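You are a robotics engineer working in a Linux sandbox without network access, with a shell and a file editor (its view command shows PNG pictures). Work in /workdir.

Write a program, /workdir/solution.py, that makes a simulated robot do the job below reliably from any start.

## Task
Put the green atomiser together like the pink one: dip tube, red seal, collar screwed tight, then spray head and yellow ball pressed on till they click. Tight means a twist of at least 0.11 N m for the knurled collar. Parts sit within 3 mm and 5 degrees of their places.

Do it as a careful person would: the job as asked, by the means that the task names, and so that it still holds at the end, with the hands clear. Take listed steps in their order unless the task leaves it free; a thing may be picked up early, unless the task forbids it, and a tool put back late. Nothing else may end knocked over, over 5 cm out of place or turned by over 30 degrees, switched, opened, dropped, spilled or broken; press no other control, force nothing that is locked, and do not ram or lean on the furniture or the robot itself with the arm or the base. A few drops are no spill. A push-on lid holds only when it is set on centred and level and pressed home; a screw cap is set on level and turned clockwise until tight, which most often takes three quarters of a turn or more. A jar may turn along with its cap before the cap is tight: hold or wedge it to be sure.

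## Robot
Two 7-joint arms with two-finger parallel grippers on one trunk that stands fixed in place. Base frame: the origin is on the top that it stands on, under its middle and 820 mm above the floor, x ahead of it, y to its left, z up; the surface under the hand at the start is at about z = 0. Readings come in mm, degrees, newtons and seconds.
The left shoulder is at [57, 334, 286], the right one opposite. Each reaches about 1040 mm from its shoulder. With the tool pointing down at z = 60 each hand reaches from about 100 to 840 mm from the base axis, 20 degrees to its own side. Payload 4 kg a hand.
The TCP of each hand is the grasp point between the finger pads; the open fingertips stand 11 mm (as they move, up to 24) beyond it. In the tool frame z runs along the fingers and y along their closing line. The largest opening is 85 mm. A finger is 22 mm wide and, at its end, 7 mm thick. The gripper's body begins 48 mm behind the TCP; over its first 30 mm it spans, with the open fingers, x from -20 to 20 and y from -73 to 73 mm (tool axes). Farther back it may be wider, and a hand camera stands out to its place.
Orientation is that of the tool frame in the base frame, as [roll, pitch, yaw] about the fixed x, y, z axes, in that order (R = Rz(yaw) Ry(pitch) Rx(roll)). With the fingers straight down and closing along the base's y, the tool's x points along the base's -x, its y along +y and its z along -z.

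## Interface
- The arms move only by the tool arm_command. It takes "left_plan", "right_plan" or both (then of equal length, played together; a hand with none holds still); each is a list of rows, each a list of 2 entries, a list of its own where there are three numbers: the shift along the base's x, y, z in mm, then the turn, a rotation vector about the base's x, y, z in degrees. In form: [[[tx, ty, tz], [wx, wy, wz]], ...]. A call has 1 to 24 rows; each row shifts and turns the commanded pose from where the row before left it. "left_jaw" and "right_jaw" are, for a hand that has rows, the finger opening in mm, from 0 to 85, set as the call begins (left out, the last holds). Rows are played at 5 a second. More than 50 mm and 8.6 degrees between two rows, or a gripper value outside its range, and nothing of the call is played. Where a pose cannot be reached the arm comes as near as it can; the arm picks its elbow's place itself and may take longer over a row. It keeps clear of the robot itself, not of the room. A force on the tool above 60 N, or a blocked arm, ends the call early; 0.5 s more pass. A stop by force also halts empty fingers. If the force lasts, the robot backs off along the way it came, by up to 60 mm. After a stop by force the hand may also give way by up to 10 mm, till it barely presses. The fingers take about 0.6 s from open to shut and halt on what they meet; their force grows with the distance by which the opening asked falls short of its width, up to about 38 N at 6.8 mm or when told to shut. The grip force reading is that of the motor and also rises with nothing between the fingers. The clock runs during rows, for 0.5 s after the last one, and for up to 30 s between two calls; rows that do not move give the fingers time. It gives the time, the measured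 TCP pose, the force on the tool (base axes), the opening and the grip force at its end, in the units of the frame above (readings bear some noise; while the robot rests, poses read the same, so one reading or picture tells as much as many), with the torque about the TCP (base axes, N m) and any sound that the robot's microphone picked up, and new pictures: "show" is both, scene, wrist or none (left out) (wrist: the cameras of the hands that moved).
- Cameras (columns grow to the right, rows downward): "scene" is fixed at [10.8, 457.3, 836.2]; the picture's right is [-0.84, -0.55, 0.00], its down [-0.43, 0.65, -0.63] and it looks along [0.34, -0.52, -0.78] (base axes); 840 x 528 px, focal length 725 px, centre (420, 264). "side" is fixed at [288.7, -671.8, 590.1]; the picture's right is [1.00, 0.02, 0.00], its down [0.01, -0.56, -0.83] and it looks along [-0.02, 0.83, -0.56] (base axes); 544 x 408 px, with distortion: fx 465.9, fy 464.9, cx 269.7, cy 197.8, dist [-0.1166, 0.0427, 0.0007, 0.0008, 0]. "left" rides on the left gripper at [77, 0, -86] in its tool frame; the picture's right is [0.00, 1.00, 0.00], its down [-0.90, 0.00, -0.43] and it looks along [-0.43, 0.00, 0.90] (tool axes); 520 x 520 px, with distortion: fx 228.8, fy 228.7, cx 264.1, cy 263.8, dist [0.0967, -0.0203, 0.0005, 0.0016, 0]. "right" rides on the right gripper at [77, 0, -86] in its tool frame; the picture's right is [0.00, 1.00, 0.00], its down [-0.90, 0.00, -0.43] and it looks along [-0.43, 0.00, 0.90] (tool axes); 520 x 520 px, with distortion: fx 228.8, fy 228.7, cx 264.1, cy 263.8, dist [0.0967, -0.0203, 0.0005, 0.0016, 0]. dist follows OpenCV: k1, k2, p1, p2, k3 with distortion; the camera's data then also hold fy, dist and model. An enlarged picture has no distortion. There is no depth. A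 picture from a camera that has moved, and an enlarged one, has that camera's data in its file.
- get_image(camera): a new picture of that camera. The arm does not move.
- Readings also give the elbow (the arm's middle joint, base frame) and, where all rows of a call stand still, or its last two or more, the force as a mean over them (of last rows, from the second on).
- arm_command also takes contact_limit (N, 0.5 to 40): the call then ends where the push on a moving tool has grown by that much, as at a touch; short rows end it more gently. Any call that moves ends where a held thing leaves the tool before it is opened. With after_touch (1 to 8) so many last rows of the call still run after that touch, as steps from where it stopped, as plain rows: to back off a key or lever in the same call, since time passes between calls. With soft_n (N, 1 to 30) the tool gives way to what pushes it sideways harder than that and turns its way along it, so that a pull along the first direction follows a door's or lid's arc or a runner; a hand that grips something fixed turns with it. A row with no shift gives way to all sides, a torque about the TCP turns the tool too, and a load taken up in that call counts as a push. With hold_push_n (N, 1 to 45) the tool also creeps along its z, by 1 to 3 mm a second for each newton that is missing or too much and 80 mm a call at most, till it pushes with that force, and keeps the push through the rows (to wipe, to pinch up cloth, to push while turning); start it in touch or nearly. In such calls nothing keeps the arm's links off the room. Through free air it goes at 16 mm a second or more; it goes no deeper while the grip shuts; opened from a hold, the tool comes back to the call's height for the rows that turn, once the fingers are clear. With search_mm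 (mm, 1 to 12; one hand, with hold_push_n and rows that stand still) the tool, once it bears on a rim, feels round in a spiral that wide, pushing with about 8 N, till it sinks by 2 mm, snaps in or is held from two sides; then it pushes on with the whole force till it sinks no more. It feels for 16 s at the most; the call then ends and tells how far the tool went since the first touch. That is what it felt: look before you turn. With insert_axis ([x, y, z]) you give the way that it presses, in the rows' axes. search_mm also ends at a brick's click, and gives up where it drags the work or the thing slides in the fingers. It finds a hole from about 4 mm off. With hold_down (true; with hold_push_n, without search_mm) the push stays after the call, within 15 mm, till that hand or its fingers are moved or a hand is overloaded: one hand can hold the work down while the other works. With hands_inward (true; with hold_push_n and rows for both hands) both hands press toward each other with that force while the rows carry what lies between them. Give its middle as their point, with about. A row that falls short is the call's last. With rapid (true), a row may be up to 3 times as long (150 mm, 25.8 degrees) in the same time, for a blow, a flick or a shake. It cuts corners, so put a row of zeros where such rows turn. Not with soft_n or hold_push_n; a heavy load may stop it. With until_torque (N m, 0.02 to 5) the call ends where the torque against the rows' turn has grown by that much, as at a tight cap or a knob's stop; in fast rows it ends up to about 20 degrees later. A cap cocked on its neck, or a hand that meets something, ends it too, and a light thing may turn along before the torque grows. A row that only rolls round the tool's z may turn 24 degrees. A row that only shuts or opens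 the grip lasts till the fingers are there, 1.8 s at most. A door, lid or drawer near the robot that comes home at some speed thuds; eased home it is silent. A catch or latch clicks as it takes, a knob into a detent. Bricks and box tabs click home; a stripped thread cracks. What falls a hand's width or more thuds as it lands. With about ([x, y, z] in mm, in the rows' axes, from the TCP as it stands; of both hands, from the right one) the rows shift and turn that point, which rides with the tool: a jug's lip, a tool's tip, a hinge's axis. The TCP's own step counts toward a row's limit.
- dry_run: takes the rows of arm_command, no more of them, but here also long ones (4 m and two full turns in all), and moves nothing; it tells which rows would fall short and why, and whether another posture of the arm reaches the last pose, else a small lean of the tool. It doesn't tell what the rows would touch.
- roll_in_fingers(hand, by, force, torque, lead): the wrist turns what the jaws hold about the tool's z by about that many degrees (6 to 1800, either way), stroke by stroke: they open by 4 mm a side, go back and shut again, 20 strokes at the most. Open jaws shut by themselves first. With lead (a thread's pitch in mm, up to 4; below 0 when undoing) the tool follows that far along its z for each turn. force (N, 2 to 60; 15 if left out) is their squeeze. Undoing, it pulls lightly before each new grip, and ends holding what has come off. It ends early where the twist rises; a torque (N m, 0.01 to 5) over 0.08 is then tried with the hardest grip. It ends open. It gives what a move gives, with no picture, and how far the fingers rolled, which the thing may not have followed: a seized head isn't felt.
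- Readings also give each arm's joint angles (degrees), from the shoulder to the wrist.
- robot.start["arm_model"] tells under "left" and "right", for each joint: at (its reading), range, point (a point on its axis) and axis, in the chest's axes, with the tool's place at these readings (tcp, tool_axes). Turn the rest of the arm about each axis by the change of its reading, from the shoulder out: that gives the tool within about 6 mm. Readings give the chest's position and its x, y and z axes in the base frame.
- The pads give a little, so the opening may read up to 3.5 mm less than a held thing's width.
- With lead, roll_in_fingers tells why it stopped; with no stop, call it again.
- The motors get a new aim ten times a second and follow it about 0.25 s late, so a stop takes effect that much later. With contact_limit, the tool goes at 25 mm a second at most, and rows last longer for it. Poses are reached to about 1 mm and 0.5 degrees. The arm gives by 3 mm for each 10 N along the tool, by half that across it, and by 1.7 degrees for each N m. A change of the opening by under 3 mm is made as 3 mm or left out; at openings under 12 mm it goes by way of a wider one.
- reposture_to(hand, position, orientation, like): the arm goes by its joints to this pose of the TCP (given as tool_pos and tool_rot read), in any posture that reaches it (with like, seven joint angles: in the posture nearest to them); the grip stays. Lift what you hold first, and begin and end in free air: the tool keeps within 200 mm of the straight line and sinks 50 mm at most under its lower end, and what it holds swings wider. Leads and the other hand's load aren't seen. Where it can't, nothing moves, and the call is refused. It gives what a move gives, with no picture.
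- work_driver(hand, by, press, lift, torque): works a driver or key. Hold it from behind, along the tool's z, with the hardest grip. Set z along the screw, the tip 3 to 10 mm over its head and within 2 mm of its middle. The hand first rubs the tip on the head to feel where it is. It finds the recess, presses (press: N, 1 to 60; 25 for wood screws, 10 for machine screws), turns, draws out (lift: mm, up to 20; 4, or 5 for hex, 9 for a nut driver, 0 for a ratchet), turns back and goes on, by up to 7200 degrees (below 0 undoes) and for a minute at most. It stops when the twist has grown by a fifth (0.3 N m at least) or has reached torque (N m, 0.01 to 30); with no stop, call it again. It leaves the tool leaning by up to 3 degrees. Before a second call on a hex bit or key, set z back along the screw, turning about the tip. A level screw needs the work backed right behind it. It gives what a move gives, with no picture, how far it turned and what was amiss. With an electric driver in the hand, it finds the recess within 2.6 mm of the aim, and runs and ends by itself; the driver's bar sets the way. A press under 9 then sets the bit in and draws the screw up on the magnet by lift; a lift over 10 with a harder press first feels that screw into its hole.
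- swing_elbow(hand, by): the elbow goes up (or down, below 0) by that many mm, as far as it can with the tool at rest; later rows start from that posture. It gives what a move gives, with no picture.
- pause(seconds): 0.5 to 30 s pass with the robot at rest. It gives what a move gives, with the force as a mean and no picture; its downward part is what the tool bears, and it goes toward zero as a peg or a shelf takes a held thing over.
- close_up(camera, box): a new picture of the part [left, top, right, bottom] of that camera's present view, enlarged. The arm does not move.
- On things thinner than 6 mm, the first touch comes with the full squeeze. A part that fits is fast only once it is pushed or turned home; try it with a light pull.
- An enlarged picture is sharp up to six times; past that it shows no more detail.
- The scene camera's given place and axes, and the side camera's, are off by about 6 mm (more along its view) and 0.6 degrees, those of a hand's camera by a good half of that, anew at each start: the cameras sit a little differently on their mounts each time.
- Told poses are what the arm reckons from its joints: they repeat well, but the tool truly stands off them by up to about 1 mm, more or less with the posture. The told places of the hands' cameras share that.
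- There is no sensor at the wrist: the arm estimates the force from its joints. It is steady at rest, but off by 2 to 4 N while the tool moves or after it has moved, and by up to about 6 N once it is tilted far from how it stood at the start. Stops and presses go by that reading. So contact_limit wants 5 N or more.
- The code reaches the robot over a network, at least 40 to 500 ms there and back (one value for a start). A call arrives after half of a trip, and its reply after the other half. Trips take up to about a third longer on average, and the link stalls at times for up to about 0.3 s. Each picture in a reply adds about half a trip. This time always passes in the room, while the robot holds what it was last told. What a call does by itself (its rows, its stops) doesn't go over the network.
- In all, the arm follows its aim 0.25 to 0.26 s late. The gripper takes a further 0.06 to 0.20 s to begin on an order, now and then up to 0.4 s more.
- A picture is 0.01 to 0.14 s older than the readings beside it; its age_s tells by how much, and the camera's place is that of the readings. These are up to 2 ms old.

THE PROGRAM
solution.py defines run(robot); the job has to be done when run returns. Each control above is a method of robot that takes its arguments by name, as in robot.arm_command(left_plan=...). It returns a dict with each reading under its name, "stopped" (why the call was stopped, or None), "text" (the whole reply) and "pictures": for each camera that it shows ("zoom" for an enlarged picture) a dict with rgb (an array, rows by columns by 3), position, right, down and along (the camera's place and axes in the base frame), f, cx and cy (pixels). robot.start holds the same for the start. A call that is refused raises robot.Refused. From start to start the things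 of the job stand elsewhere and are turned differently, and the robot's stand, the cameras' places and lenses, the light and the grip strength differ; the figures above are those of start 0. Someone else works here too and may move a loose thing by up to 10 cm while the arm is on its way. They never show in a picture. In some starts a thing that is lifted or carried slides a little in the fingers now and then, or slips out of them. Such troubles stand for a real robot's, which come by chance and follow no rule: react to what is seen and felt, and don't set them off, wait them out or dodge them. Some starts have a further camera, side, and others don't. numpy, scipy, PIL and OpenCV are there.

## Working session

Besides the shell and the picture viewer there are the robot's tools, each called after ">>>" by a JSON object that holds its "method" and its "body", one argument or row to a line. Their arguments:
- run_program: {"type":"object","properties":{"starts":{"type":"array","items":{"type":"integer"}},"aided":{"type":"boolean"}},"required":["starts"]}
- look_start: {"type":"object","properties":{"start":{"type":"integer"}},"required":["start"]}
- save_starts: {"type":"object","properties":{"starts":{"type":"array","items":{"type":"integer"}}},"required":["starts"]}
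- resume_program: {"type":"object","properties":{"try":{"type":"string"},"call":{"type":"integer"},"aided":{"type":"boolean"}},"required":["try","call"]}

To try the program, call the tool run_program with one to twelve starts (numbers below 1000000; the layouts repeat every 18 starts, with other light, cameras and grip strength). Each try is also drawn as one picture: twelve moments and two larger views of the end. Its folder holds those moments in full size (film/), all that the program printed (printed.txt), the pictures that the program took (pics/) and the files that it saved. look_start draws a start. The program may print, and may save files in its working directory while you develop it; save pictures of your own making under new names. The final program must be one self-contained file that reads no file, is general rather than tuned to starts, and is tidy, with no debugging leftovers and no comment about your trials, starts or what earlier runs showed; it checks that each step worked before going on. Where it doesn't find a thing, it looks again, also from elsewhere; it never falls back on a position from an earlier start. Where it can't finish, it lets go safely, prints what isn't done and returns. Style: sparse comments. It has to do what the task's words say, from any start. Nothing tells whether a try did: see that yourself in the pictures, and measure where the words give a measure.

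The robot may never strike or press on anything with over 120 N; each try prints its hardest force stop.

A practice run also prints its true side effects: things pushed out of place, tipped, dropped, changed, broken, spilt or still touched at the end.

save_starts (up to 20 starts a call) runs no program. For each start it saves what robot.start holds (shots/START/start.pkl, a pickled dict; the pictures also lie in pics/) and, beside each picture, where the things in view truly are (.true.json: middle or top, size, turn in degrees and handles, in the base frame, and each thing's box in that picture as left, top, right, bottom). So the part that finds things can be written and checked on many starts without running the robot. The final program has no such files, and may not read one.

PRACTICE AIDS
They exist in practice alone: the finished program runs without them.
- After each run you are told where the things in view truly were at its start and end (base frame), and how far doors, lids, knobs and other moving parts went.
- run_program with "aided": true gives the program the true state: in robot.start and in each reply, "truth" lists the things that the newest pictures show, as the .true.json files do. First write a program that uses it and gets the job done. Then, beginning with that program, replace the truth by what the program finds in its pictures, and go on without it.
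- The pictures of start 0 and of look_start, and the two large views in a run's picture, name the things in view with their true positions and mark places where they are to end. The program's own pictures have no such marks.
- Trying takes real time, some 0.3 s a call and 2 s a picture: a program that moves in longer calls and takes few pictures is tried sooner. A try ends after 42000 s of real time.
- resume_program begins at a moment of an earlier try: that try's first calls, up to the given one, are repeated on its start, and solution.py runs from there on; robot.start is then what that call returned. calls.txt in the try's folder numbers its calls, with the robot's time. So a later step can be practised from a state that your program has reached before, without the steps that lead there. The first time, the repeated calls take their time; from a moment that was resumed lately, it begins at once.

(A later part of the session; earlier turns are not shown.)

```bash
cd /workdir && wc -l main.py && sed -n 1,400p main.py
```

```text
1092 main.py
"""Puts the green atomiser together: dip tube, seal, collar, spray head, ball.

Parts are spotted by colour with the hand cameras and then measured by fitting their outlines.
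"""
import re
from collections import namedtuple
from contextlib import suppress

import cv2
import numpy as np
from scipy.optimize import least_squares
from scipy.spatial.transform import Rotation

UP = np.array([0.0, 0.0, 1.0])
STILL = np.zeros(3)
LEVEL = np.array([1.0, 1.0, 0.0])
TABLE_Z, BOARD_Z, TRAVEL_Z = 0.0, 12.0, 215.0
LOOKOUTS = ((330, 150), (330, -100), (260, -210), (280, 20), (260, 250))
MAX_PUSH = 48.0
SPLAY = 0.25  # a pressing hand gives outward by this share of its give upward
FIRST_TURN, COLLAR_TORQUE = 120, 0.2
SLANT = 40.0  # between the hand and a fallen part's axis when it is stood up
RIM, SIDE = 1, 2

Fit = namedtuple("Fit", "at axis support")
Obstacle = namedtuple("Obstacle", "at half_width top")


class Retry(Exception):
    """The step went wrong in a way that a fresh start on it can mend."""


class Slipped(Retry):
    """The held part has left the fingers."""


class OutOfReach(Retry):
    """The arm cannot take the part the way it lies."""


class Unfinished(Exception):
    """The job cannot go on."""


def turn(vector):
    return Rotation.from_rotvec(vector, degrees=True).as_matrix()


def spin_between(first, second):
    return Rotation.from_matrix(second @ first.T).as_rotvec(degrees=True)


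def pointing_down(yaw):
    return turn(UP * yaw) @ np.diag([-1.0, 1.0, -1.0])


def upright_to(axis):
    cross = np.cross(UP, axis)
    sine = np.linalg.norm(cross)
    return np.eye(3) if sine < 1e-9 else turn(cross / sine * np.degrees(np.arctan2(sine, axis[2])))


def direction(tilt, bearing):
    return turn(UP * bearing) @ turn([0, tilt, 0])[:, 2]


def lean(axis):
    return np.degrees(np.arccos(np.clip(axis[2], -1, 1)))


def bearing_of(vector):
    return np.degrees(np.arctan2(vector[1], vector[0]))


def wrapped(angle):
    return (angle + 180) % 360 - 180


def apart(a, b):
    return float(np.hypot(a[0] - b[0], a[1] - b[1]))


def at_height(point, z):
    return np.array([point[0], point[1], z], float)


def grid(span, step, first=(1, 0, 0), second=(0, 1, 0)):
    ticks = np.arange(-span, span + step / 2, step)
    return (ticks[:, None, None] * np.array(first) + ticks[None, :, None] * np.array(second)).reshape(-1, 3)


def tip_reach(gap):
    """How far the fingertips stand beyond the TCP at this opening."""
    return np.sqrt(57.1 ** 2 - (gap / 2 - 4.9) ** 2) - 32.5


def hand_spheres(gap):
    """Rows (x, y, z, radius) in the tool frame that roughly fill the hand, the two fingertips first."""
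    half = gap / 2
    pairs = [(0, half + 4, 17, 7), (6, half + 4, 17, 6), (-6, half + 4, 17, 6), (0, half + 6, -5, 11),
             (0, half + 15, -40, 18), (0, 48, -78, 19)]
    return np.array([(x, side * y, z, r) for x, y, z, r in pairs for side in (1, -1)]
                    + [(0, 0, -110, 42), (-42, 0, -100, 22), (83, 0, -99, 24), (55, 0, -165, 38)])


class Shape:
    """A body of revolution: corners (radius, height, which of their edges show)."""

    def __init__(self, corners, roughness=1.0):
        corners = np.array(corners, float)
        self.profile, self.shows, self.roughness = corners[:, :2], corners[:, 2].astype(int), roughness
        self.radius, self.top = self.profile.max(0)
        self.bottom = self.profile[:, 1].min()
        self.middle = np.average(self.profile[:, 1], weights=self.profile[:, 0] ** 2)
        self.enough = 0.35 + 0.17 * roughness  # the support that a fit needs to count as a find

    def contains(self, points):
        r, z = np.hypot(points[..., 0], points[..., 1]), points[..., 2]
        inside = np.zeros(r.shape, bool)
        for (r0, z0), (r1, z1) in zip(self.profile, np.roll(self.profile, -1, 0)):
            if z0 != z1:
                inside ^= ((z0 > z) != (z1 > z)) & (r < r0 + (z - z0) * (r1 - r0) / (z1 - z0))
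        return inside

    def outline(self, eye, step):
        """Points and tangents of the edges seen from eye, in the body's frame."""
        rows = []
        bearing, distance = np.arctan2(eye[1], eye[0]), np.hypot(eye[0], eye[1])
        for (r, z), (r1, z1), shows in zip(self.profile, np.roll(self.profile, -1, 0), self.shows):
            if shows & RIM:
                for a in np.linspace(0, 2 * np.pi, max(12, int(2 * np.pi * r / step)), endpoint=False):
                    rows.append((r * np.cos(a), r * np.sin(a), z, -np.sin(a), np.cos(a), 0))
            if shows & SIDE:
                dr, dz = r1 - r, z1 - z
                cosine = (dz * r + dr * (eye[2] - z)) / (dz * distance + 1e-9)
                if abs(cosine) >= 1:
                    continue
                count = max(1, int(np.hypot(dr, dz) / step))
                for a in (bearing + np.arccos(cosine), bearing - np.arccos(cosine)):
                    c, s = np.cos(a), np.sin(a)
                    for t in (np.arange(count) + 0.5) / count:
                        rows.append(((r + t * dr) * c, (r + t * dr) * s, z + t * dz, dr * c, dr * s, dz))
        rows = np.array(rows)
        points, tangents = rows[:, :3], rows[:, 3:]
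        sight = eye - points
        sight /= np.linalg.norm(sight, axis=1, keepdims=True)
        hidden = self.contains(points[:, None] + sight[:, None] * np.arange(0.6, 60, 0.5)[:, None]).any(1)
        tangents /= np.linalg.norm(tangents, axis=1, keepdims=True)
        return points[~hidden], tangents[~hidden]


class Oval(Shape):
    """An ellipsoid on a cylindrical foot."""

    def __init__(self, foot, radius, middle, half_length, roughness):
        arc = [(radius * np.cos(a), middle + half_length * np.sin(a), 0) for a in np.radians(np.linspace(-62, 90, 20))]
        super().__init__([(0, 0, 0), (foot, 0, RIM | SIDE), (foot, arc[0][1], 0)] + arc, roughness)
        self.middle, self.halves = middle, np.array([radius, radius, half_length])

    def outline(self, eye, step):
        points, tangents = super().outline(eye, step)
        eye = (eye - UP * self.middle) / self.halves
        distance = np.linalg.norm(eye)
        first, second = upright_to(eye / distance).T[:2]
        a = np.linspace(0, 2 * np.pi, int(2 * np.pi * self.radius / step), endpoint=False)[:, None]
        circle = eye / distance ** 2 + np.sqrt(1 - distance ** -2) * (np.cos(a) * first + np.sin(a) * second)
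        along = (np.cos(a) * second - np.sin(a) * first) * self.halves
        return (np.vstack([points, circle * self.halves + UP * self.middle]),
                np.vstack([tangents, along / np.linalg.norm(along, axis=1, keepdims=True)]))


PUMP = [(9.5, 0, RIM | SIDE), (9.5, 2, RIM), (6, 2, SIDE), (6, 16.5, SIDE), (5, 18, RIM), (3, 18, SIDE),
        (3, 26.3, SIDE), (2.1, 27.8, RIM), (0, 27.8, 0)]
NOZZLE, NOZZLE_Z = Shape([(0, 9, 0), (2.75, 9, SIDE), (2.75, 14, SIDE), (1.5, 17, RIM), (0, 17, 0)]), 14.0

# patches: colour, height, inner and outer radius by which it is spotted; rests: heights at which it may stand;
# seat: its height when fitted; entry: it has found its way in once this low; width, tips: how it is gripped;
# shoulder: height and jaw opening for a push from above; crown: height and width of the top of one that snaps on;
# whole: its shape with what shows only out of its stand.
Part = namedtuple("Part", "name shape patches rests seat entry width tips shoulder crown whole fallen",
                  defaults=(0, 0, 0, None, None, None, None))
# Where the fingertips go, along and above the part's axis; its width there; how far the jaws shut;
# a shift along the tool's x and a turn of the hand, for a part that lies hard against something.
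Pinch = namedtuple("Pinch", "along above width jaw aside turn", defaults=(0, 0, 0))
# How a part lies once fallen over, the pinches for a hand square to it and the one for a slanted hand.
Fallen = namedtuple("Fallen", "tilts square slanted")

BOTTLE = Part("bottle", Shape([(10.5, -9, 0), (10.5, 0, RIM), (6.95, 0, RIM), (5.45, -1.5, RIM), (5.45, -9, 0)]),
              [("green", 55, 0, 28)], rests=(86,), seat=86)
TUBE = Part("dip tube", Shape([(0, 0, 0)] + PUMP), [("white", 74, 0, 8), ("pale", 20, 0, 6)], rests=(70,),
            seat=86, entry=88, width=12, tips=4,
            fallen=Fallen((82, 103, 130), [Pinch(14, -3.5, 12), Pinch(-24, -2.5, 4), Pinch(-44, -2, 4)],
                          Pinch(10.5, 1.5, 12)),
            whole=Shape([(0, -56, 0), (2, -56, RIM | SIDE), (2, -10.5, SIDE), (4.5, -5, SIDE), (4.5, 0, 0)] + PUMP))
SEAL = Part("seal", Shape([(6.55, 0, 0), (9.8, 0, RIM | SIDE), (9.8, 4, RIM), (6.55, 4, RIM)]),
            [("red", 27, 6, 10)], rests=(24, BOARD_Z, TABLE_Z), seat=88, entry=103.4, width=19.7, tips=-0.3,
            shoulder=(4, 14))
# Off its peg the ring squashes to half its width.
LOOSE_SEAL = [Pinch(-1.5, 0, SEAL.width, 7, aside) for aside in (0, 4, -4)]
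COLLAR = Part("collar", Shape([(6.75, 0, 0), (15.05, 0, RIM | SIDE), (15.05, 17, RIM), (6.75, 17, RIM)]),
              [("yellow", 25, 7, 15)], rests=(BOARD_Z, TABLE_Z), seat=77.2, entry=84.8, width=30, tips=3,
              fallen=Fallen((90,), [Pinch(8.5, -6, 30)], Pinch(6, -2, 30)))
HEAD = Part("spray head", Shape([(0, 0, 0), (8.97, 0, RIM | SIDE), (8.97, 17, RIM | SIDE), (6.97, 19, RIM),
                                 (3, 19, SIDE), (3, 26, SIDE), (2, 27.5, RIM), (0, 27.5, 0)]),
            [("yellow", 26, 0, 9)], rests=(BOARD_Z, TABLE_Z), seat=104, entry=112.4, width=18, tips=2,
            shoulder=(19, 10), crown=(25, 6),
            fallen=Fallen((90,), [Pinch(-1.5, -6, 18)] + [Pinch(13.7, -6, 27.5, 0, aside, 90) for aside in (0, 6, -6)],
                          Pinch(-2, 2.5, 18)))
BALL = Part("ball", Oval(6.9, 16.5, 28.5, 20.1, roughness=2.5), [("yellow", 40, 0, 16)], rests=(BOARD_Z, TABLE_Z),
            seat=123.4, entry=128.5, width=31, tips=19, shoulder=(46.5, 14), crown=(28.5, 31),
            fallen=Fallen((50, 71, 90), [Pinch(28.5, -8, 31)], Pinch(24, -4, 31)))
MODEL = Part("pink atomiser", BALL.shape, [("pink", 152, 0, 16), ("pink", 55, 0, 28)], rests=(BALL.seat,),
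             seat=BALL.seat)
STEPS = (TUBE, SEAL, COLLAR, HEAD, BALL)


def colours(rgb):
    logs = np.log(rgb.astype(np.float32) + 4)
    warm, gold = logs[..., 0] - logs[..., 1], logs[..., 1] - logs[..., 2]
    lit = rgb.max(-1) > 35
    white = (rgb.max(-1) > 70) & (np.abs(warm) < 0.22) & (np.abs(gold) < 0.36)
    board = np.median(gold[white]) if white.any() else 0
    return {"green": lit & (warm < -0.2) & (gold > 0.2),
            "pink": lit & (warm > 0.2) & (warm < 0.8) & (gold < 0.12),
            "red": lit * np.clip((warm - 0.25) / 0.35, 0, 1) * (warm > gold) * (gold > 0.1),
            "yellow": lit & (warm > 0.05) & (gold > warm + 0.33),
            "white": white,
            "pale": white * np.clip((board - gold - 0.02) / 0.06, 0, 1),
            "wood": np.clip(gold, 0, 0.45) * (warm < 0.33) * (gold < 0.8)}


def ring_mean(mask, inner, outer):
    ticks = np.arange(-int(outer), int(outer) + 1)
    radius = np.hypot(*np.meshgrid(ticks, ticks))
    kernel = ((radius >= inner) & (radius <= outer)).astype(np.float32)
    return cv2.filter2D(mask.astype(np.float32), -1, kernel / kernel.sum(), borderType=cv2.BORDER_CONSTANT)


class View:
    """An undistorted picture with the camera's corrected pose."""

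    def __init__(self, picture, tool_at, tool_axes, mount):
        self.rgb = picture["rgb"]
        self.focal = picture["f"]
        self.centre = np.array([picture["cx"], picture["cy"]]) - 0.5
        self.tool_at, self.tool_axes = tool_at, tool_axes
        self.told_eye = np.array(picture["position"], float)
        self.told_axes = Rotation.from_matrix(
            np.column_stack([picture["right"], picture["down"], picture["along"]])).as_matrix()
        self.correct(mount)
        self.prepare()

    def correct(self, mount):
        self.eye = self.told_eye + self.tool_axes @ mount[:3]
        self.axes = turn(self.tool_axes @ mount[3:]) @ self.told_axes

    def prepare(self):
        self.tones = cv2.GaussianBlur(np.sqrt(self.rgb.astype(np.float32) + 8) * 16, (0, 0), 0.8)
        gx = cv2.Sobel(self.tones, cv2.CV_32F, 1, 0) / 8
        gy = cv2.Sobel(self.tones, cv2.CV_32F, 0, 1) / 8
        xx, xy, yy = (cv2.GaussianBlur((a * b).sum(2), (0, 0), 1.2) for a, b in ((gx, gx), (gx, gy), (gy, gy)))
        self.directions = np.dstack([xx - yy, 2 * xy]) / (xx + yy + 16)[..., None]

    def field(self, blur):
        return self.directions if blur == 1 else cv2.GaussianBlur(self.directions, (0, 0), blur)

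    def project(self, points):
        local = (points - self.eye) @ self.axes
        return self.centre + self.focal * local[..., :2] / local[..., 2:]

    def in_line(self, point, z):
        """The point at height z that shows where this one does."""
        return self.eye + (point - self.eye) * (z - self.eye[2]) / (point[2] - self.eye[2])

    def colours_at(self, points):
        return colours(cv2.remap(self.rgb, self.project(points).astype(np.float32), None, cv2.INTER_LINEAR))

    def chart(self, z):
        """The bench's points at this height, a millimetre apart, and the colours that show there."""
        xs, ys = np.meshgrid(np.arange(90.0, 460), np.arange(-400.0, 430))
        points = np.dstack([xs, ys, np.full_like(xs, z)])
        return points, self.colours_at(points)

    def spot(self, colour, z, inner, outer):
        """Places on the bench that have a patch of this colour and size, with their scores."""
        points, masks = self.chart(z)
        score = ring_mean(masks[colour], inner, outer)
        if colour == "white":
            centre, block, beyond = (ring_mean(masks["wood"], *band) for band in ((0, 8), (11, 18), (26, 45)))
            score *= 8 * (block - np.maximum(centre, beyond))
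        else:
            score -= ring_mean(masks[colour], 1.1 * outer + 2, 1.1 * outer + 8)
            if inner:
                score -= 0.3 * ring_mean(masks[colour], 0, inner - 2)
        score *= 0.3 + 0.7 * ring_mean(masks["white"], outer + 15, outer + 30)
        found = []
        while len(found) < 6 and score.max() > 0.15:
            best = np.unravel_index(score.argmax(), score.shape)
            found.append((float(score[best]), points[best]))
            score[np.linalg.norm(points - points[best], axis=2) < 25] = 0
        return found

    def isolate(self, colour):
        """Blurs away all that is not of this colour or right beside it."""
        near = np.clip(8 * cv2.GaussianBlur(colours(self.rgb)[colour].astype(np.float32), (0, 0), 4), 0, 1)[..., None]
        self.rgb = near * self.rgb + (1 - near) * cv2.GaussianBlur(self.rgb, (0, 0), 12)
        self.prepare()

    def clutter(self, at, axes, gap):
        """How much of the board under the fingertips of a hand in this pose is not bare."""
        soles = [[(x, side * (gap / 2 + y), tip_reach(gap)) for x in range(-13, 14, 2) for y in range(-3, 11, 2)]
                 for side in (1, -1)]
        return 1 - self.colours_at((at + np.array(soles) @ axes.T) * LEVEL + UP * BOARD_Z)["white"].mean()

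    def clearing(self):
        """The radius and middle of the widest bare stretch of the board."""
        points, masks = self.chart(BOARD_Z)
        bare = np.pad(cv2.medianBlur(masks["white"].astype(np.uint8), 5), 1)
        room = cv2.distanceTransform(bare, cv2.DIST_L2, 5)[1:-1, 1:-1]
        return float(room.max()), points.reshape(-1, 3)[room.argmax()]

    def outline(self, shape, at, axis, step, keep=None):
        frame = upright_to(axis)
        points, tangents = shape.outline((self.eye - at) @ frame, step)
        points, tangents = points @ frame.T + at, tangents @ frame.T
        kept = slice(None) if keep is None else keep(points)
        return points[kept], tangents[kept]

    def normals(self, points, tangents):
        pixels = self.project(points)
        along = self.project(points + 0.1 * tangents) - pixels
        along /= np.linalg.norm(along, axis=-1, keepdims=True) + 1e-12
        return pixels, np.stack([-along[..., 1], along[..., 0]], -1)

    def edges(self, points, tangents, reach):
        """The strongest edge near each outline point: its pixel, normal and weight."""
        pixels, normals = self.normals(points, tangents)
        steps = np.arange(-reach - 1, reach + 1.01, 0.5)
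        along = normals[:, ::-1] * [1, -1]
        tones = 0
        for shift in (-2, 0, 2):
            samples = (pixels + shift * along)[:, None] + normals[:, None] * steps[:, None]
            tones = tones + cv2.remap(self.tones, samples.astype(np.float32), None, cv2.INTER_LINEAR,
                                      borderMode=cv2.BORDER_REPLICATE) / 3
        slope = np.linalg.norm(tones[:, 2:] - tones[:, :-2], axis=2)
        before, middle, after, steps = slope[:, :-2], slope[:, 1:-1], slope[:, 2:], steps[2:-2]
        merit = np.sqrt(middle) * np.exp(-(steps / reach) ** 2) * ((middle >= after) & (middle > before))
        best = np.arange(len(pixels)), merit.argmax(1)
        bend = np.minimum(before[best] - 2 * middle[best] + after[best], -1e-6)
        offset = steps[best[1]] + 0.25 * (before[best] - after[best]) / bend
        framed = ((pixels > 3) & (pixels < np.array(self.rgb.shape[1::-1]) - 4)).all(1)
        weight = np.clip((middle[best] - 2) / 5, 0, 1) * (merit[best] > 0) * framed
        return pixels + normals * np.where(weight > 0, offset, 0)[:, None], normals, weight

    def search(self, shape, guess, offsets, axis=UP, keep=None, field=None):
        """The score and place, among guess plus offsets, where the picture's edges run best along the outline."""
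        points, tangents = self.outline(shape, guess, axis, 1.0, keep)
        normals = self.normals(points, tangents)[1]
        wanted = np.column_stack([normals[:, 0] ** 2 - normals[:, 1] ** 2, 2 * normals[:, 0] * normals[:, 1]])
        field = self.field(shape.roughness) if field is None else field
        scores = []
        for batch in np.array_split(offsets, len(offsets) // 4000 + 1):
            samples = self.project(points + batch[:, None]).astype(np.float32)
            scores.append((cv2.remap(field, samples, None, cv2.INTER_LINEAR) * wanted).sum(2).mean(1))
        scores = np.concatenate(scores)
        return float(scores.max()), guess + offsets[scores.argmax()]

    def refine(self, shape, at, axis=UP, height=None, z_slack=0.1, lean_slack=0.1, keep=None):
        """Fits the body's pose; height and axis are expected within their slacks."""
        height = at[2] if height is None else height
        frame = upright_to(axis)
        pose = np.r_[at, 0.0, 0.0]
        for reach in np.array([6, 4, 3, 2, 2]) * shape.roughness:
            tilt = frame @ turn([pose[3], pose[4], 0])
            points, tangents = self.outline(shape, pose[:3], tilt[:, 2], 0.7, keep)
            found, normals, weight = self.edges(points, tangents, reach)
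            local = (points - pose[:3]) @ tilt

            def misses(q):
                moved = local @ (frame @ turn([q[3], q[4], 0])).T + q[:3]
                return ((self.project(moved) - found) * normals).sum(1)

            for _ in range(3):
                trust = 0.3 / shape.roughness * weight / np.sqrt(1 + (misses(pose) * 4 / reach) ** 2)
                pose = least_squares(
                    lambda q: np.r_[trust * misses(q), (q[2] - height) / z_slack, q[3:] / lean_slack,
                                    (q[:2] - at[:2]) / 10],
                    pose, method="lm", max_nfev=30).x
        support = float(np.mean((np.abs(misses(pose)) < 1.2 * shape.roughness) * weight))
        return Fit(pose[:3], (frame @ turn([pose[3], pose[4], 0]))[:, 2], support)

    def standing(self, shape, guess, span, heights):
        """Fits an upright body within span of guess, at whichever of the heights suits it."""
        at = self.search(shape, guess, grid(span, 0.25 + span / 100))[1]
        if len(heights) > 1:
            at = self.refine(shape, at, z_slack=15).at
            nearest = min(heights, key=lambda height: abs(height - at[2]))
            at = self.in_line(at, nearest) if abs(nearest - at[2]) < 6 else at
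        return self.refine(shape, at)
```

```bash
cd /workdir && sed -n 400,760p main.py
```

```text
    def likeliest(self, shape, fits, keep=None):
        return max(fits, key=lambda fit: (fit.support - 0.5) * len(self.outline(shape, fit.at, fit.axis, 0.7, keep)[0]))

    def leaning(self, shape, guess, offsets, tilts, axis=UP, height=None, keep=None):
        """Fits a body that may be shifted by any of the offsets and turned by about any of the tilts."""
        sizes = np.linalg.norm(tilts, axis=1)
        axes = [turn(tilt) @ axis for tilt in tilts]
        scores, places = zip(*(self.search(shape, guess, offsets, axis, keep) for axis in axes))
        fits = [self.refine(shape, places[n], axes[n], height, z_slack=2.5, lean_slack=2.5, keep=keep)
                for n in {sizes.argmin(), *np.argsort(0.004 * sizes - scores)[:1 + len(tilts) // 20]}]
        return self.likeliest(shape, fits, keep)

    def lying(self, shape, guess, span, tilts):
        """Fits a body that has fallen over, its middle within span of the guess."""
        def best(middle, tilts, bearings, offsets, field):
            tries = []
            for tilt in tilts:
                for bearing in bearings:
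                    axis = direction(tilt, bearing)
                    score, at = self.search(shape, middle - axis * shape.middle, offsets, axis, field=field)
                    tries.append((score, at + axis * shape.middle, tilt, bearing))
            return max(tries, key=lambda entry: entry[0])

        coarse, fine, fits = self.field(4), self.field(2), []
        likely = []
        for tilt in tilts:
            sectors = [best(guess, [tilt], range(first, first + 30, 3), grid(span, 1.3), coarse)
                       for first in range(0, 360, 30)]
            likely += sorted(sectors, key=lambda entry: -entry[0])[:3]
        for _, middle, tilt, bearing in likely:
            offsets = np.vstack([grid(4.2, 0.6) + self.in_line(middle, middle[2] + dz) - middle for dz in (-11, 0, 11)])
            bearings = bearing + shape.roughness * np.arange(-3, 4, 1.5)
            for near in ([tilt], tilt + np.array([-14, -7, 7, 14])):
                _, place, *angles = best(middle, near, bearings, offsets, fine)
                axis = direction(*angles)
                fits.append(self.refine(shape, place - axis * shape.middle, axis, z_slack=15, lean_slack=8))
        return self.likeliest(shape, fits)

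    def nozzle_bearing(self, head_at):
        def score(bearing):
            return self.search(NOZZLE, head_at + UP * NOZZLE_Z, STILL[None], turn(UP * bearing)[:, 0])[0]

        rough = max(range(0, 360, 3), key=score)
        near = np.arange(rough - 5, rough + 6)
        scores = np.array([score(bearing) for bearing in near])
        return float(np.average(near, weights=np.maximum(scores - scores.max() + 0.15, 0)))


class Arm:
    def __init__(self, robot, side, state):
        self.robot, self.side, self.state = robot, side, state
        self.sign = 1 if side == "left" else -1
        self.shoulder = np.array([60.0, 335.0 * self.sign, 286.0])
        self.rest = np.array([330.0, 540.0 * self.sign, 270.0])
        self.mount = np.zeros(6)
        self.load = self.hold = None
        self.clicks = self.least_gap = 0
        self.lens = state["pictures"][side]
        self.lens_at = (self.lens["position"] - self.at) @ self.axes
        self.lens_axes = self.axes.T @ np.column_stack([self.lens[k] for k in ("right", "down", "along")])
        self.aim, self.aim_axes = self.at, self.axes

    def reading(self, name):
        return self.state[f"{self.side}_{name}"]

    @property
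    def at(self):
        return np.array(self.reading("tool_pos"), float)

    @property
    def axes(self):
        return Rotation.from_euler("xyz", self.reading("tool_rot"), degrees=True).as_matrix()

    @property
    def push(self):
        return float(self.reading("force")[2])

    @property
    def gap(self):
        return float(self.reading("finger_gap"))

    @property
    def load_at(self):
        return self.at + self.axes @ self.hold.at

    @property
    def yaw(self):
        """The hand's yaw, counted on past a half turn as its last joint has gone."""
        rough = self.bearing(self.at) - self.sign * (self.reading("joint angles")[6] - 176)
        return rough + (self.reading("tool_rot")[2] - rough) % 360 - 180

    def bearing(self, point):
        return bearing_of(np.subtract(point[:2], self.shoulder[:2]))

    def wound(self, point, yaw, period=360, margin=6):
        """The yaw, give or take whole periods, that lies first within the last joint's range at this point."""
        least = self.sign * self.bearing(point) + margin
        return self.sign * (least + (self.sign * yaw - least) % period)

    def yaws(self, point):
        """Yaws that keep the last joint off its stop; first the plain ones with the camera clear of the other arm."""
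        def cost(yaw):
            camera = at_height(point, 0) + pointing_down(yaw) @ self.lens_at
            return abs(yaw) + 5 * max(0, 150 - apart(camera, self.shoulder * [1, -1, 1]))

        least = self.sign * self.bearing(point) + 12
        return sorted((self.sign * yaw for yaw in range(-90, 360, 10) if 0 <= yaw - least < 336), key=cost)

    def reaches(self, point, yaw, tilt):
        """Whether the hand could turn to yaw, then tilt and go down to point."""
        shift = point - self.aim
        rows = [[(shift * LEVEL).tolist(), [0, 0, float(yaw - self.yaw)]],
                [(shift * UP).tolist(), spin_between(np.eye(3), tilt).tolist()]]
        return "fall short" not in self.robot.dry_run(**{f"{self.side}_plan": rows})["text"]

    def call(self, control, **arguments):
        reply = getattr(self.robot, control)(**arguments)
        self.state.update(reply)
        self.clicks += bool(re.search(r"heard:.*(snap|click)", reply["text"]))
        return reply

    def play(self, rows, jaw=None, **options):
        """Plays (shift, spin) rows and tracks the commanded pose, which the readings only scatter around."""
        if jaw is not None:
            options[f"{self.side}_jaw"] = float(jaw)
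        plan = [[np.round(shift, 3).tolist(), np.round(spin, 3).tolist()] for shift, spin in rows]
        reply = self.call("arm_command", **{f"{self.side}_plan": plan}, **options)
        for shift, spin in rows:
            self.aim, self.aim_axes = self.aim + shift, turn(spin) @ self.aim_axes
        if reply["stopped"]:
            self.aim[2] = self.at[2]
        if reply["stopped"] or abs(self.push) < 7:
            self.resync()
        left = "left the tool" in (reply["stopped"] or "")
        if self.load and (left or self.gap < self.least_gap):
            name, self.load = self.load.name, None
            raise Slipped(f"the {name} slipped out of the fingers")
        return reply

    def resync(self):
        if np.linalg.norm(self.aim - self.at) > 3.5:
            self.aim = self.at
        if np.linalg.norm(spin_between(self.aim_axes, self.axes)) > 2:
            self.aim_axes = self.axes

    def move(self, at, axes=None, step=40.0, **options):
        shift = np.asarray(at, float) - self.aim
        spin = STILL if axes is None else spin_between(self.aim_axes, axes)
        count = int(max(1, np.ceil(np.linalg.norm(shift) / step), np.ceil(np.linalg.norm(spin) / 8)))
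        for done in range(0, count, 24):
            reply = self.play([(shift / count, spin / count)] * min(24, count - done), **options)
            if reply["stopped"]:
                break
        return reply

    def rise(self, by, step=20.0, **options):
        return self.move(self.aim + UP * by, step=step, **options)

    def descend(self, by, step=3.0):
        return self.rise(-by, step, contact_limit=7)

    def set_jaw(self, opening):
        self.play([(STILL, STILL)], jaw=opening)

    def lift_elbow(self):
        if abs(self.reading("joint angles")[2]) > 48:
            self.call("swing_elbow", hand=self.side, by=300)

    def roll_to(self, yaw, **options):
        """Rolls in stages, since the elbow swings along and has to be kept off the wall."""
        by = yaw - self.yaw
        stages = int(abs(by) // 45 + 1)
        for _ in range(stages):
            self.play([(STILL, UP * by / stages / 3)] * 3, **options)
            self.lift_elbow()

    def align(self, offset, goal, within):
        """Hops until the tool point at offset stands over goal; plain small shifts would be swallowed."""
        for gain in (0.7, 0.5, 0.4, 0.3, 0.3, 0.3):
            miss = (goal - self.at - self.axes @ offset) * LEVEL
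            if np.linalg.norm(miss) < within:
                break
            self.play([(gain * miss + 4 * UP, STILL), (-4 * UP, STILL)])

    def ceiling(self, point):
        return min(TRAVEL_Z, np.sqrt(max(715 ** 2 - apart(point, self.shoulder) ** 2, 150 ** 2)) - 23)

    def travel(self, point, yaw=None, z=None, **options):
        """Goes up, then across to stand over point."""
        if self.aim[2] < self.ceiling(self.aim) - 2:
            self.move(at_height(self.aim, self.ceiling(self.aim)))
        yaw = self.yaws(point)[0] if yaw is None else self.wound(point, yaw)
        if lean(-self.aim_axes[:, 2]) > 15:
            self.move(self.aim, pointing_down(self.yaw))
        self.lift_elbow()
        twist = yaw - self.bearing(point) - self.yaw + self.bearing(self.aim)
        if abs(twist) > 45:
            self.roll_to(self.yaw + twist - np.sign(twist) * 20)
        goal = at_height(point, z or self.ceiling(point))
        self.move(goal, pointing_down(yaw), **options)
        return np.linalg.norm(self.at - goal) < 8

    def park(self):
        if apart(self.at, self.rest) > 20:
            self.travel(self.rest, self.sign * 70, self.rest[2])

    def unwind(self):
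        """Draws back from the wall and goes to rest with the elbow upright and no joint wound up."""
        self.move([self.rest[0], self.at[1], max(self.at[2], 290)])
        self.move(self.rest)
        bearing = self.sign * self.bearing(self.rest)
        self.call("reposture_to", hand=self.side, position=self.rest.tolist(), orientation=[180, 0, -110 * self.sign],
                  like=[-bearing, 8, 0, 106, 0, 66, 110 + bearing])
        self.aim, self.aim_axes = self.at, self.axes

    def look(self, point, radius):
        """A close picture of what lies within radius of point."""
        local = ((point - self.at) @ self.axes - self.lens_at - self.mount[:3]) @ self.lens_axes
        flat = local[:2] / local[2]
        k1, k2 = self.lens.get("dist", np.zeros(5))[:2]
        flat *= 1 + k1 * (flat @ flat) + k2 * (flat @ flat) ** 2
        centre = np.array([self.lens["cx"], self.lens["cy"]]) + self.lens["f"] * flat
        size = np.array(self.lens["rgb"].shape[1::-1])
        half = int(np.clip(self.lens["f"] * radius / local[2], size[0] / 12 + 1, size.min() / 2))
        u, v = np.clip(centre, half, size - half).astype(int).tolist()
        reply = self.robot.close_up(camera=self.side, box=[u - half, v - half, u + half, v + half])
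        return View(reply["pictures"]["zoom"], self.at, self.axes, self.mount)

    def calibrate(self, neck):
        """Looks at the bare neck from several sides to find both it and the camera's true mount."""
        def misses(q):
            rows = [q[:3] / 4, q[3:6] / 0.35, [(q[8] - BOTTLE.seat) / 0.1]]
            for view, points, found, normals, weight in sights:
                view.correct(q[:6])
                rows.append(0.15 * weight * ((view.project(points + q[6:]) - found) * normals).sum(1))
            return np.concatenate(rows)

        shape, sights, mount = BOTTLE.shape, [], self.mount
        for yaw, distance in ((0, None), (-10, 125), (60, 125), (130, 125), (60, 200)):
            if distance:
                axes = pointing_down(self.sign * yaw)
                self.move(neck - axes @ (self.lens_at + distance * self.lens_axes[:, 2]), axes)
            span = 10 if distance else 28
            view = self.look(neck, span + 20)
            fit = view.refine(shape, view.search(shape, neck, grid(span, 0.3))[1], z_slack=10)
            points, tangents = view.outline(shape, fit.at, UP, 1.0)
            sights.append((view, points - fit.at, *view.edges(points, tangents, 2)))
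            best = least_squares(misses, np.r_[self.mount, neck if distance else fit.at], loss="soft_l1")
            if fit.support < 0.6 or np.mean(np.abs(best.fun)) > 0.3:
                self.mount = mount
                return None
            self.mount, neck = best.x[:6], best.x[6:]
        return neck

    def past_fingers(self, points):
        """Which points the hand's camera sees without a finger in front of or right beside them."""
        local, lens = (points - self.at) @ self.axes, self.lens_at + self.mount[:3]
        beyond = local[:, 2] - tip_reach(self.gap)
        crossing = local[:, 0] + (lens[0] - local[:, 0]) * beyond / (local[:, 2] - lens[2])
        return (np.abs(local[:, 1]) < self.gap / 2 - 0.7) | ((beyond > 0) & (crossing > 11.5))

    def check_load(self):
        """Measures anew how the held part sits in the fingers."""
        shape = self.load.whole or self.load.shape
        guess, axis = self.load_at, self.axes @ self.hold.axis
        view = self.look(guess + axis * (shape.top + shape.bottom / 2) / 2, 38)
        offsets = grid(8, 0.3, self.axes[:, 0], self.axes[:, 2])
        tilts = np.outer((0, -3, 3, -7, 7, -12, 12, -18, 18), self.axes[:, 1])
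        fit = view.leaning(shape, guess, offsets, tilts, axis, guess[2], self.past_fingers)
        if fit.support > 0.45:
            self.hold = Fit((fit.at - self.at) @ self.axes, fit.axis @ self.axes, fit.support)

    def bring(self, goal, **options):
        """Moves the held part to goal, setting it upright if it leans in the fingers."""
        axes, axis = self.aim_axes, self.aim_axes @ self.hold.axis
        if lean(axis) > (1.2 if self.load.whole else 3):
            axes = upright_to(axis).T @ axes
        return self.move(goal - axes @ self.hold.at, axes, **options)

    def press(self, lowest):
        """Pushes straight down in small steps till something clicks, and eases off again."""
        line, start, steer, clicks = self.at, self.aim, STILL, self.clicks
        inward = (self.shoulder - line) * LEVEL / apart(self.shoulder, line)
        while self.clicks == clicks and self.push < MAX_PUSH and lowest < self.at[2] < self.aim[2] + 32:
            steer = 0.5 * steer + 0.75 * (line - self.at) * LEVEL
            z = self.aim[2] - 2
            if self.move(at_height(start + steer + inward * SPLAY * (self.at[2] - z), z))["stopped"]:
                break
        self.move(at_height(start, self.at[2]))

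    def release(self):
        self.load = None
        self.set_jaw(self.gap + 12)


class Job:
    def __init__(self, robot):
        state = dict(robot.start)
        self.arms = [Arm(robot, side, state) for side in ("left", "right")]
        self.overviews, self.emptied, self.obstacles, self.stack = [], [], [], [BOTTLE]
        self.centre = self.heading = self.clearing = self.taken_from = None
        self.setbacks = 0

    def use(self, arm):
        for other in self.arms:
            if other is not arm:
                other.park()
        self.arm = arm

    def survey(self, lookouts):
        self.overviews, self.emptied = [], []
        for lookout in lookouts:
            self.arm.travel(lookout, z=270, jaw=None if self.arm.load else 85)
            self.overviews.append(self.arm.look(at_height(lookout, 30) - [30, 0, 0], 260))

    def sightings(self, part):
        """Likely places of the part: from the pictures so far, then from fresh ones taken elsewhere."""
        for lookouts, count in (((), 2), (LOOKOUTS[:2], 4), (LOOKOUTS[2:], 12)):
            if lookouts:
                self.survey(lookouts)
            lists = []
            for patch in part.patches:
                places = []
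                for _, place in sorted((entry for view in self.overviews for entry in view.spot(*patch)),
                                       key=lambda entry: -entry[0]):
                    fitted = part in STEPS and apart(place, self.centre) < 40
                    if not fitted and all(apart(place, other) > 22 for other in places + self.emptied):
                        places.append(place)
                lists.append(places)
            yield from (places[rank] for rank in range(count) for places in lists if rank < len(places))

    def find(self, part, either_hand=True):
        """Brings a hand over the part; gives its pose and the picture that shows it."""
        for place in self.sightings(part):
            if either_hand:
                self.use(min(self.arms, key=lambda arm: abs(apart(place, arm.shoulder) - 480)))
            if not self.arm.travel(place, self.arm.yaws(place)[5 * (self.setbacks % 3)]):
                continue
            guess = at_height(place, part.rests[0])
            view = self.arm.look(guess + UP * part.shape.top / 2, 50)
            fit = view.standing(part.shape, guess, 25, part.rests)
            if fit.support < part.shape.enough + 0.17 and part.fallen and place[2] < 50:
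                middle = at_height(place, BOARD_Z + part.shape.radius)
                wide = self.arm.look(middle, 75) if part.whole else view
                lying = wide.lying(part.whole or part.shape, middle, 18, part.fallen.tilts)
                if lying.support > max(part.shape.enough + 0.06, fit.support):
                    return lying, wide
            if fit.support > part.shape.enough:
                return fit, view
        raise Unfinished(f"the {part.name} was not found")

    def prepare(self):
        for arm in self.arms:
            arm.unwind()
        self.survey(LOOKOUTS[:2])
        for arm in self.arms:
            self.use(arm)
            self.calibrate()
        model, view = self.find(MODEL, either_hand=False)
```

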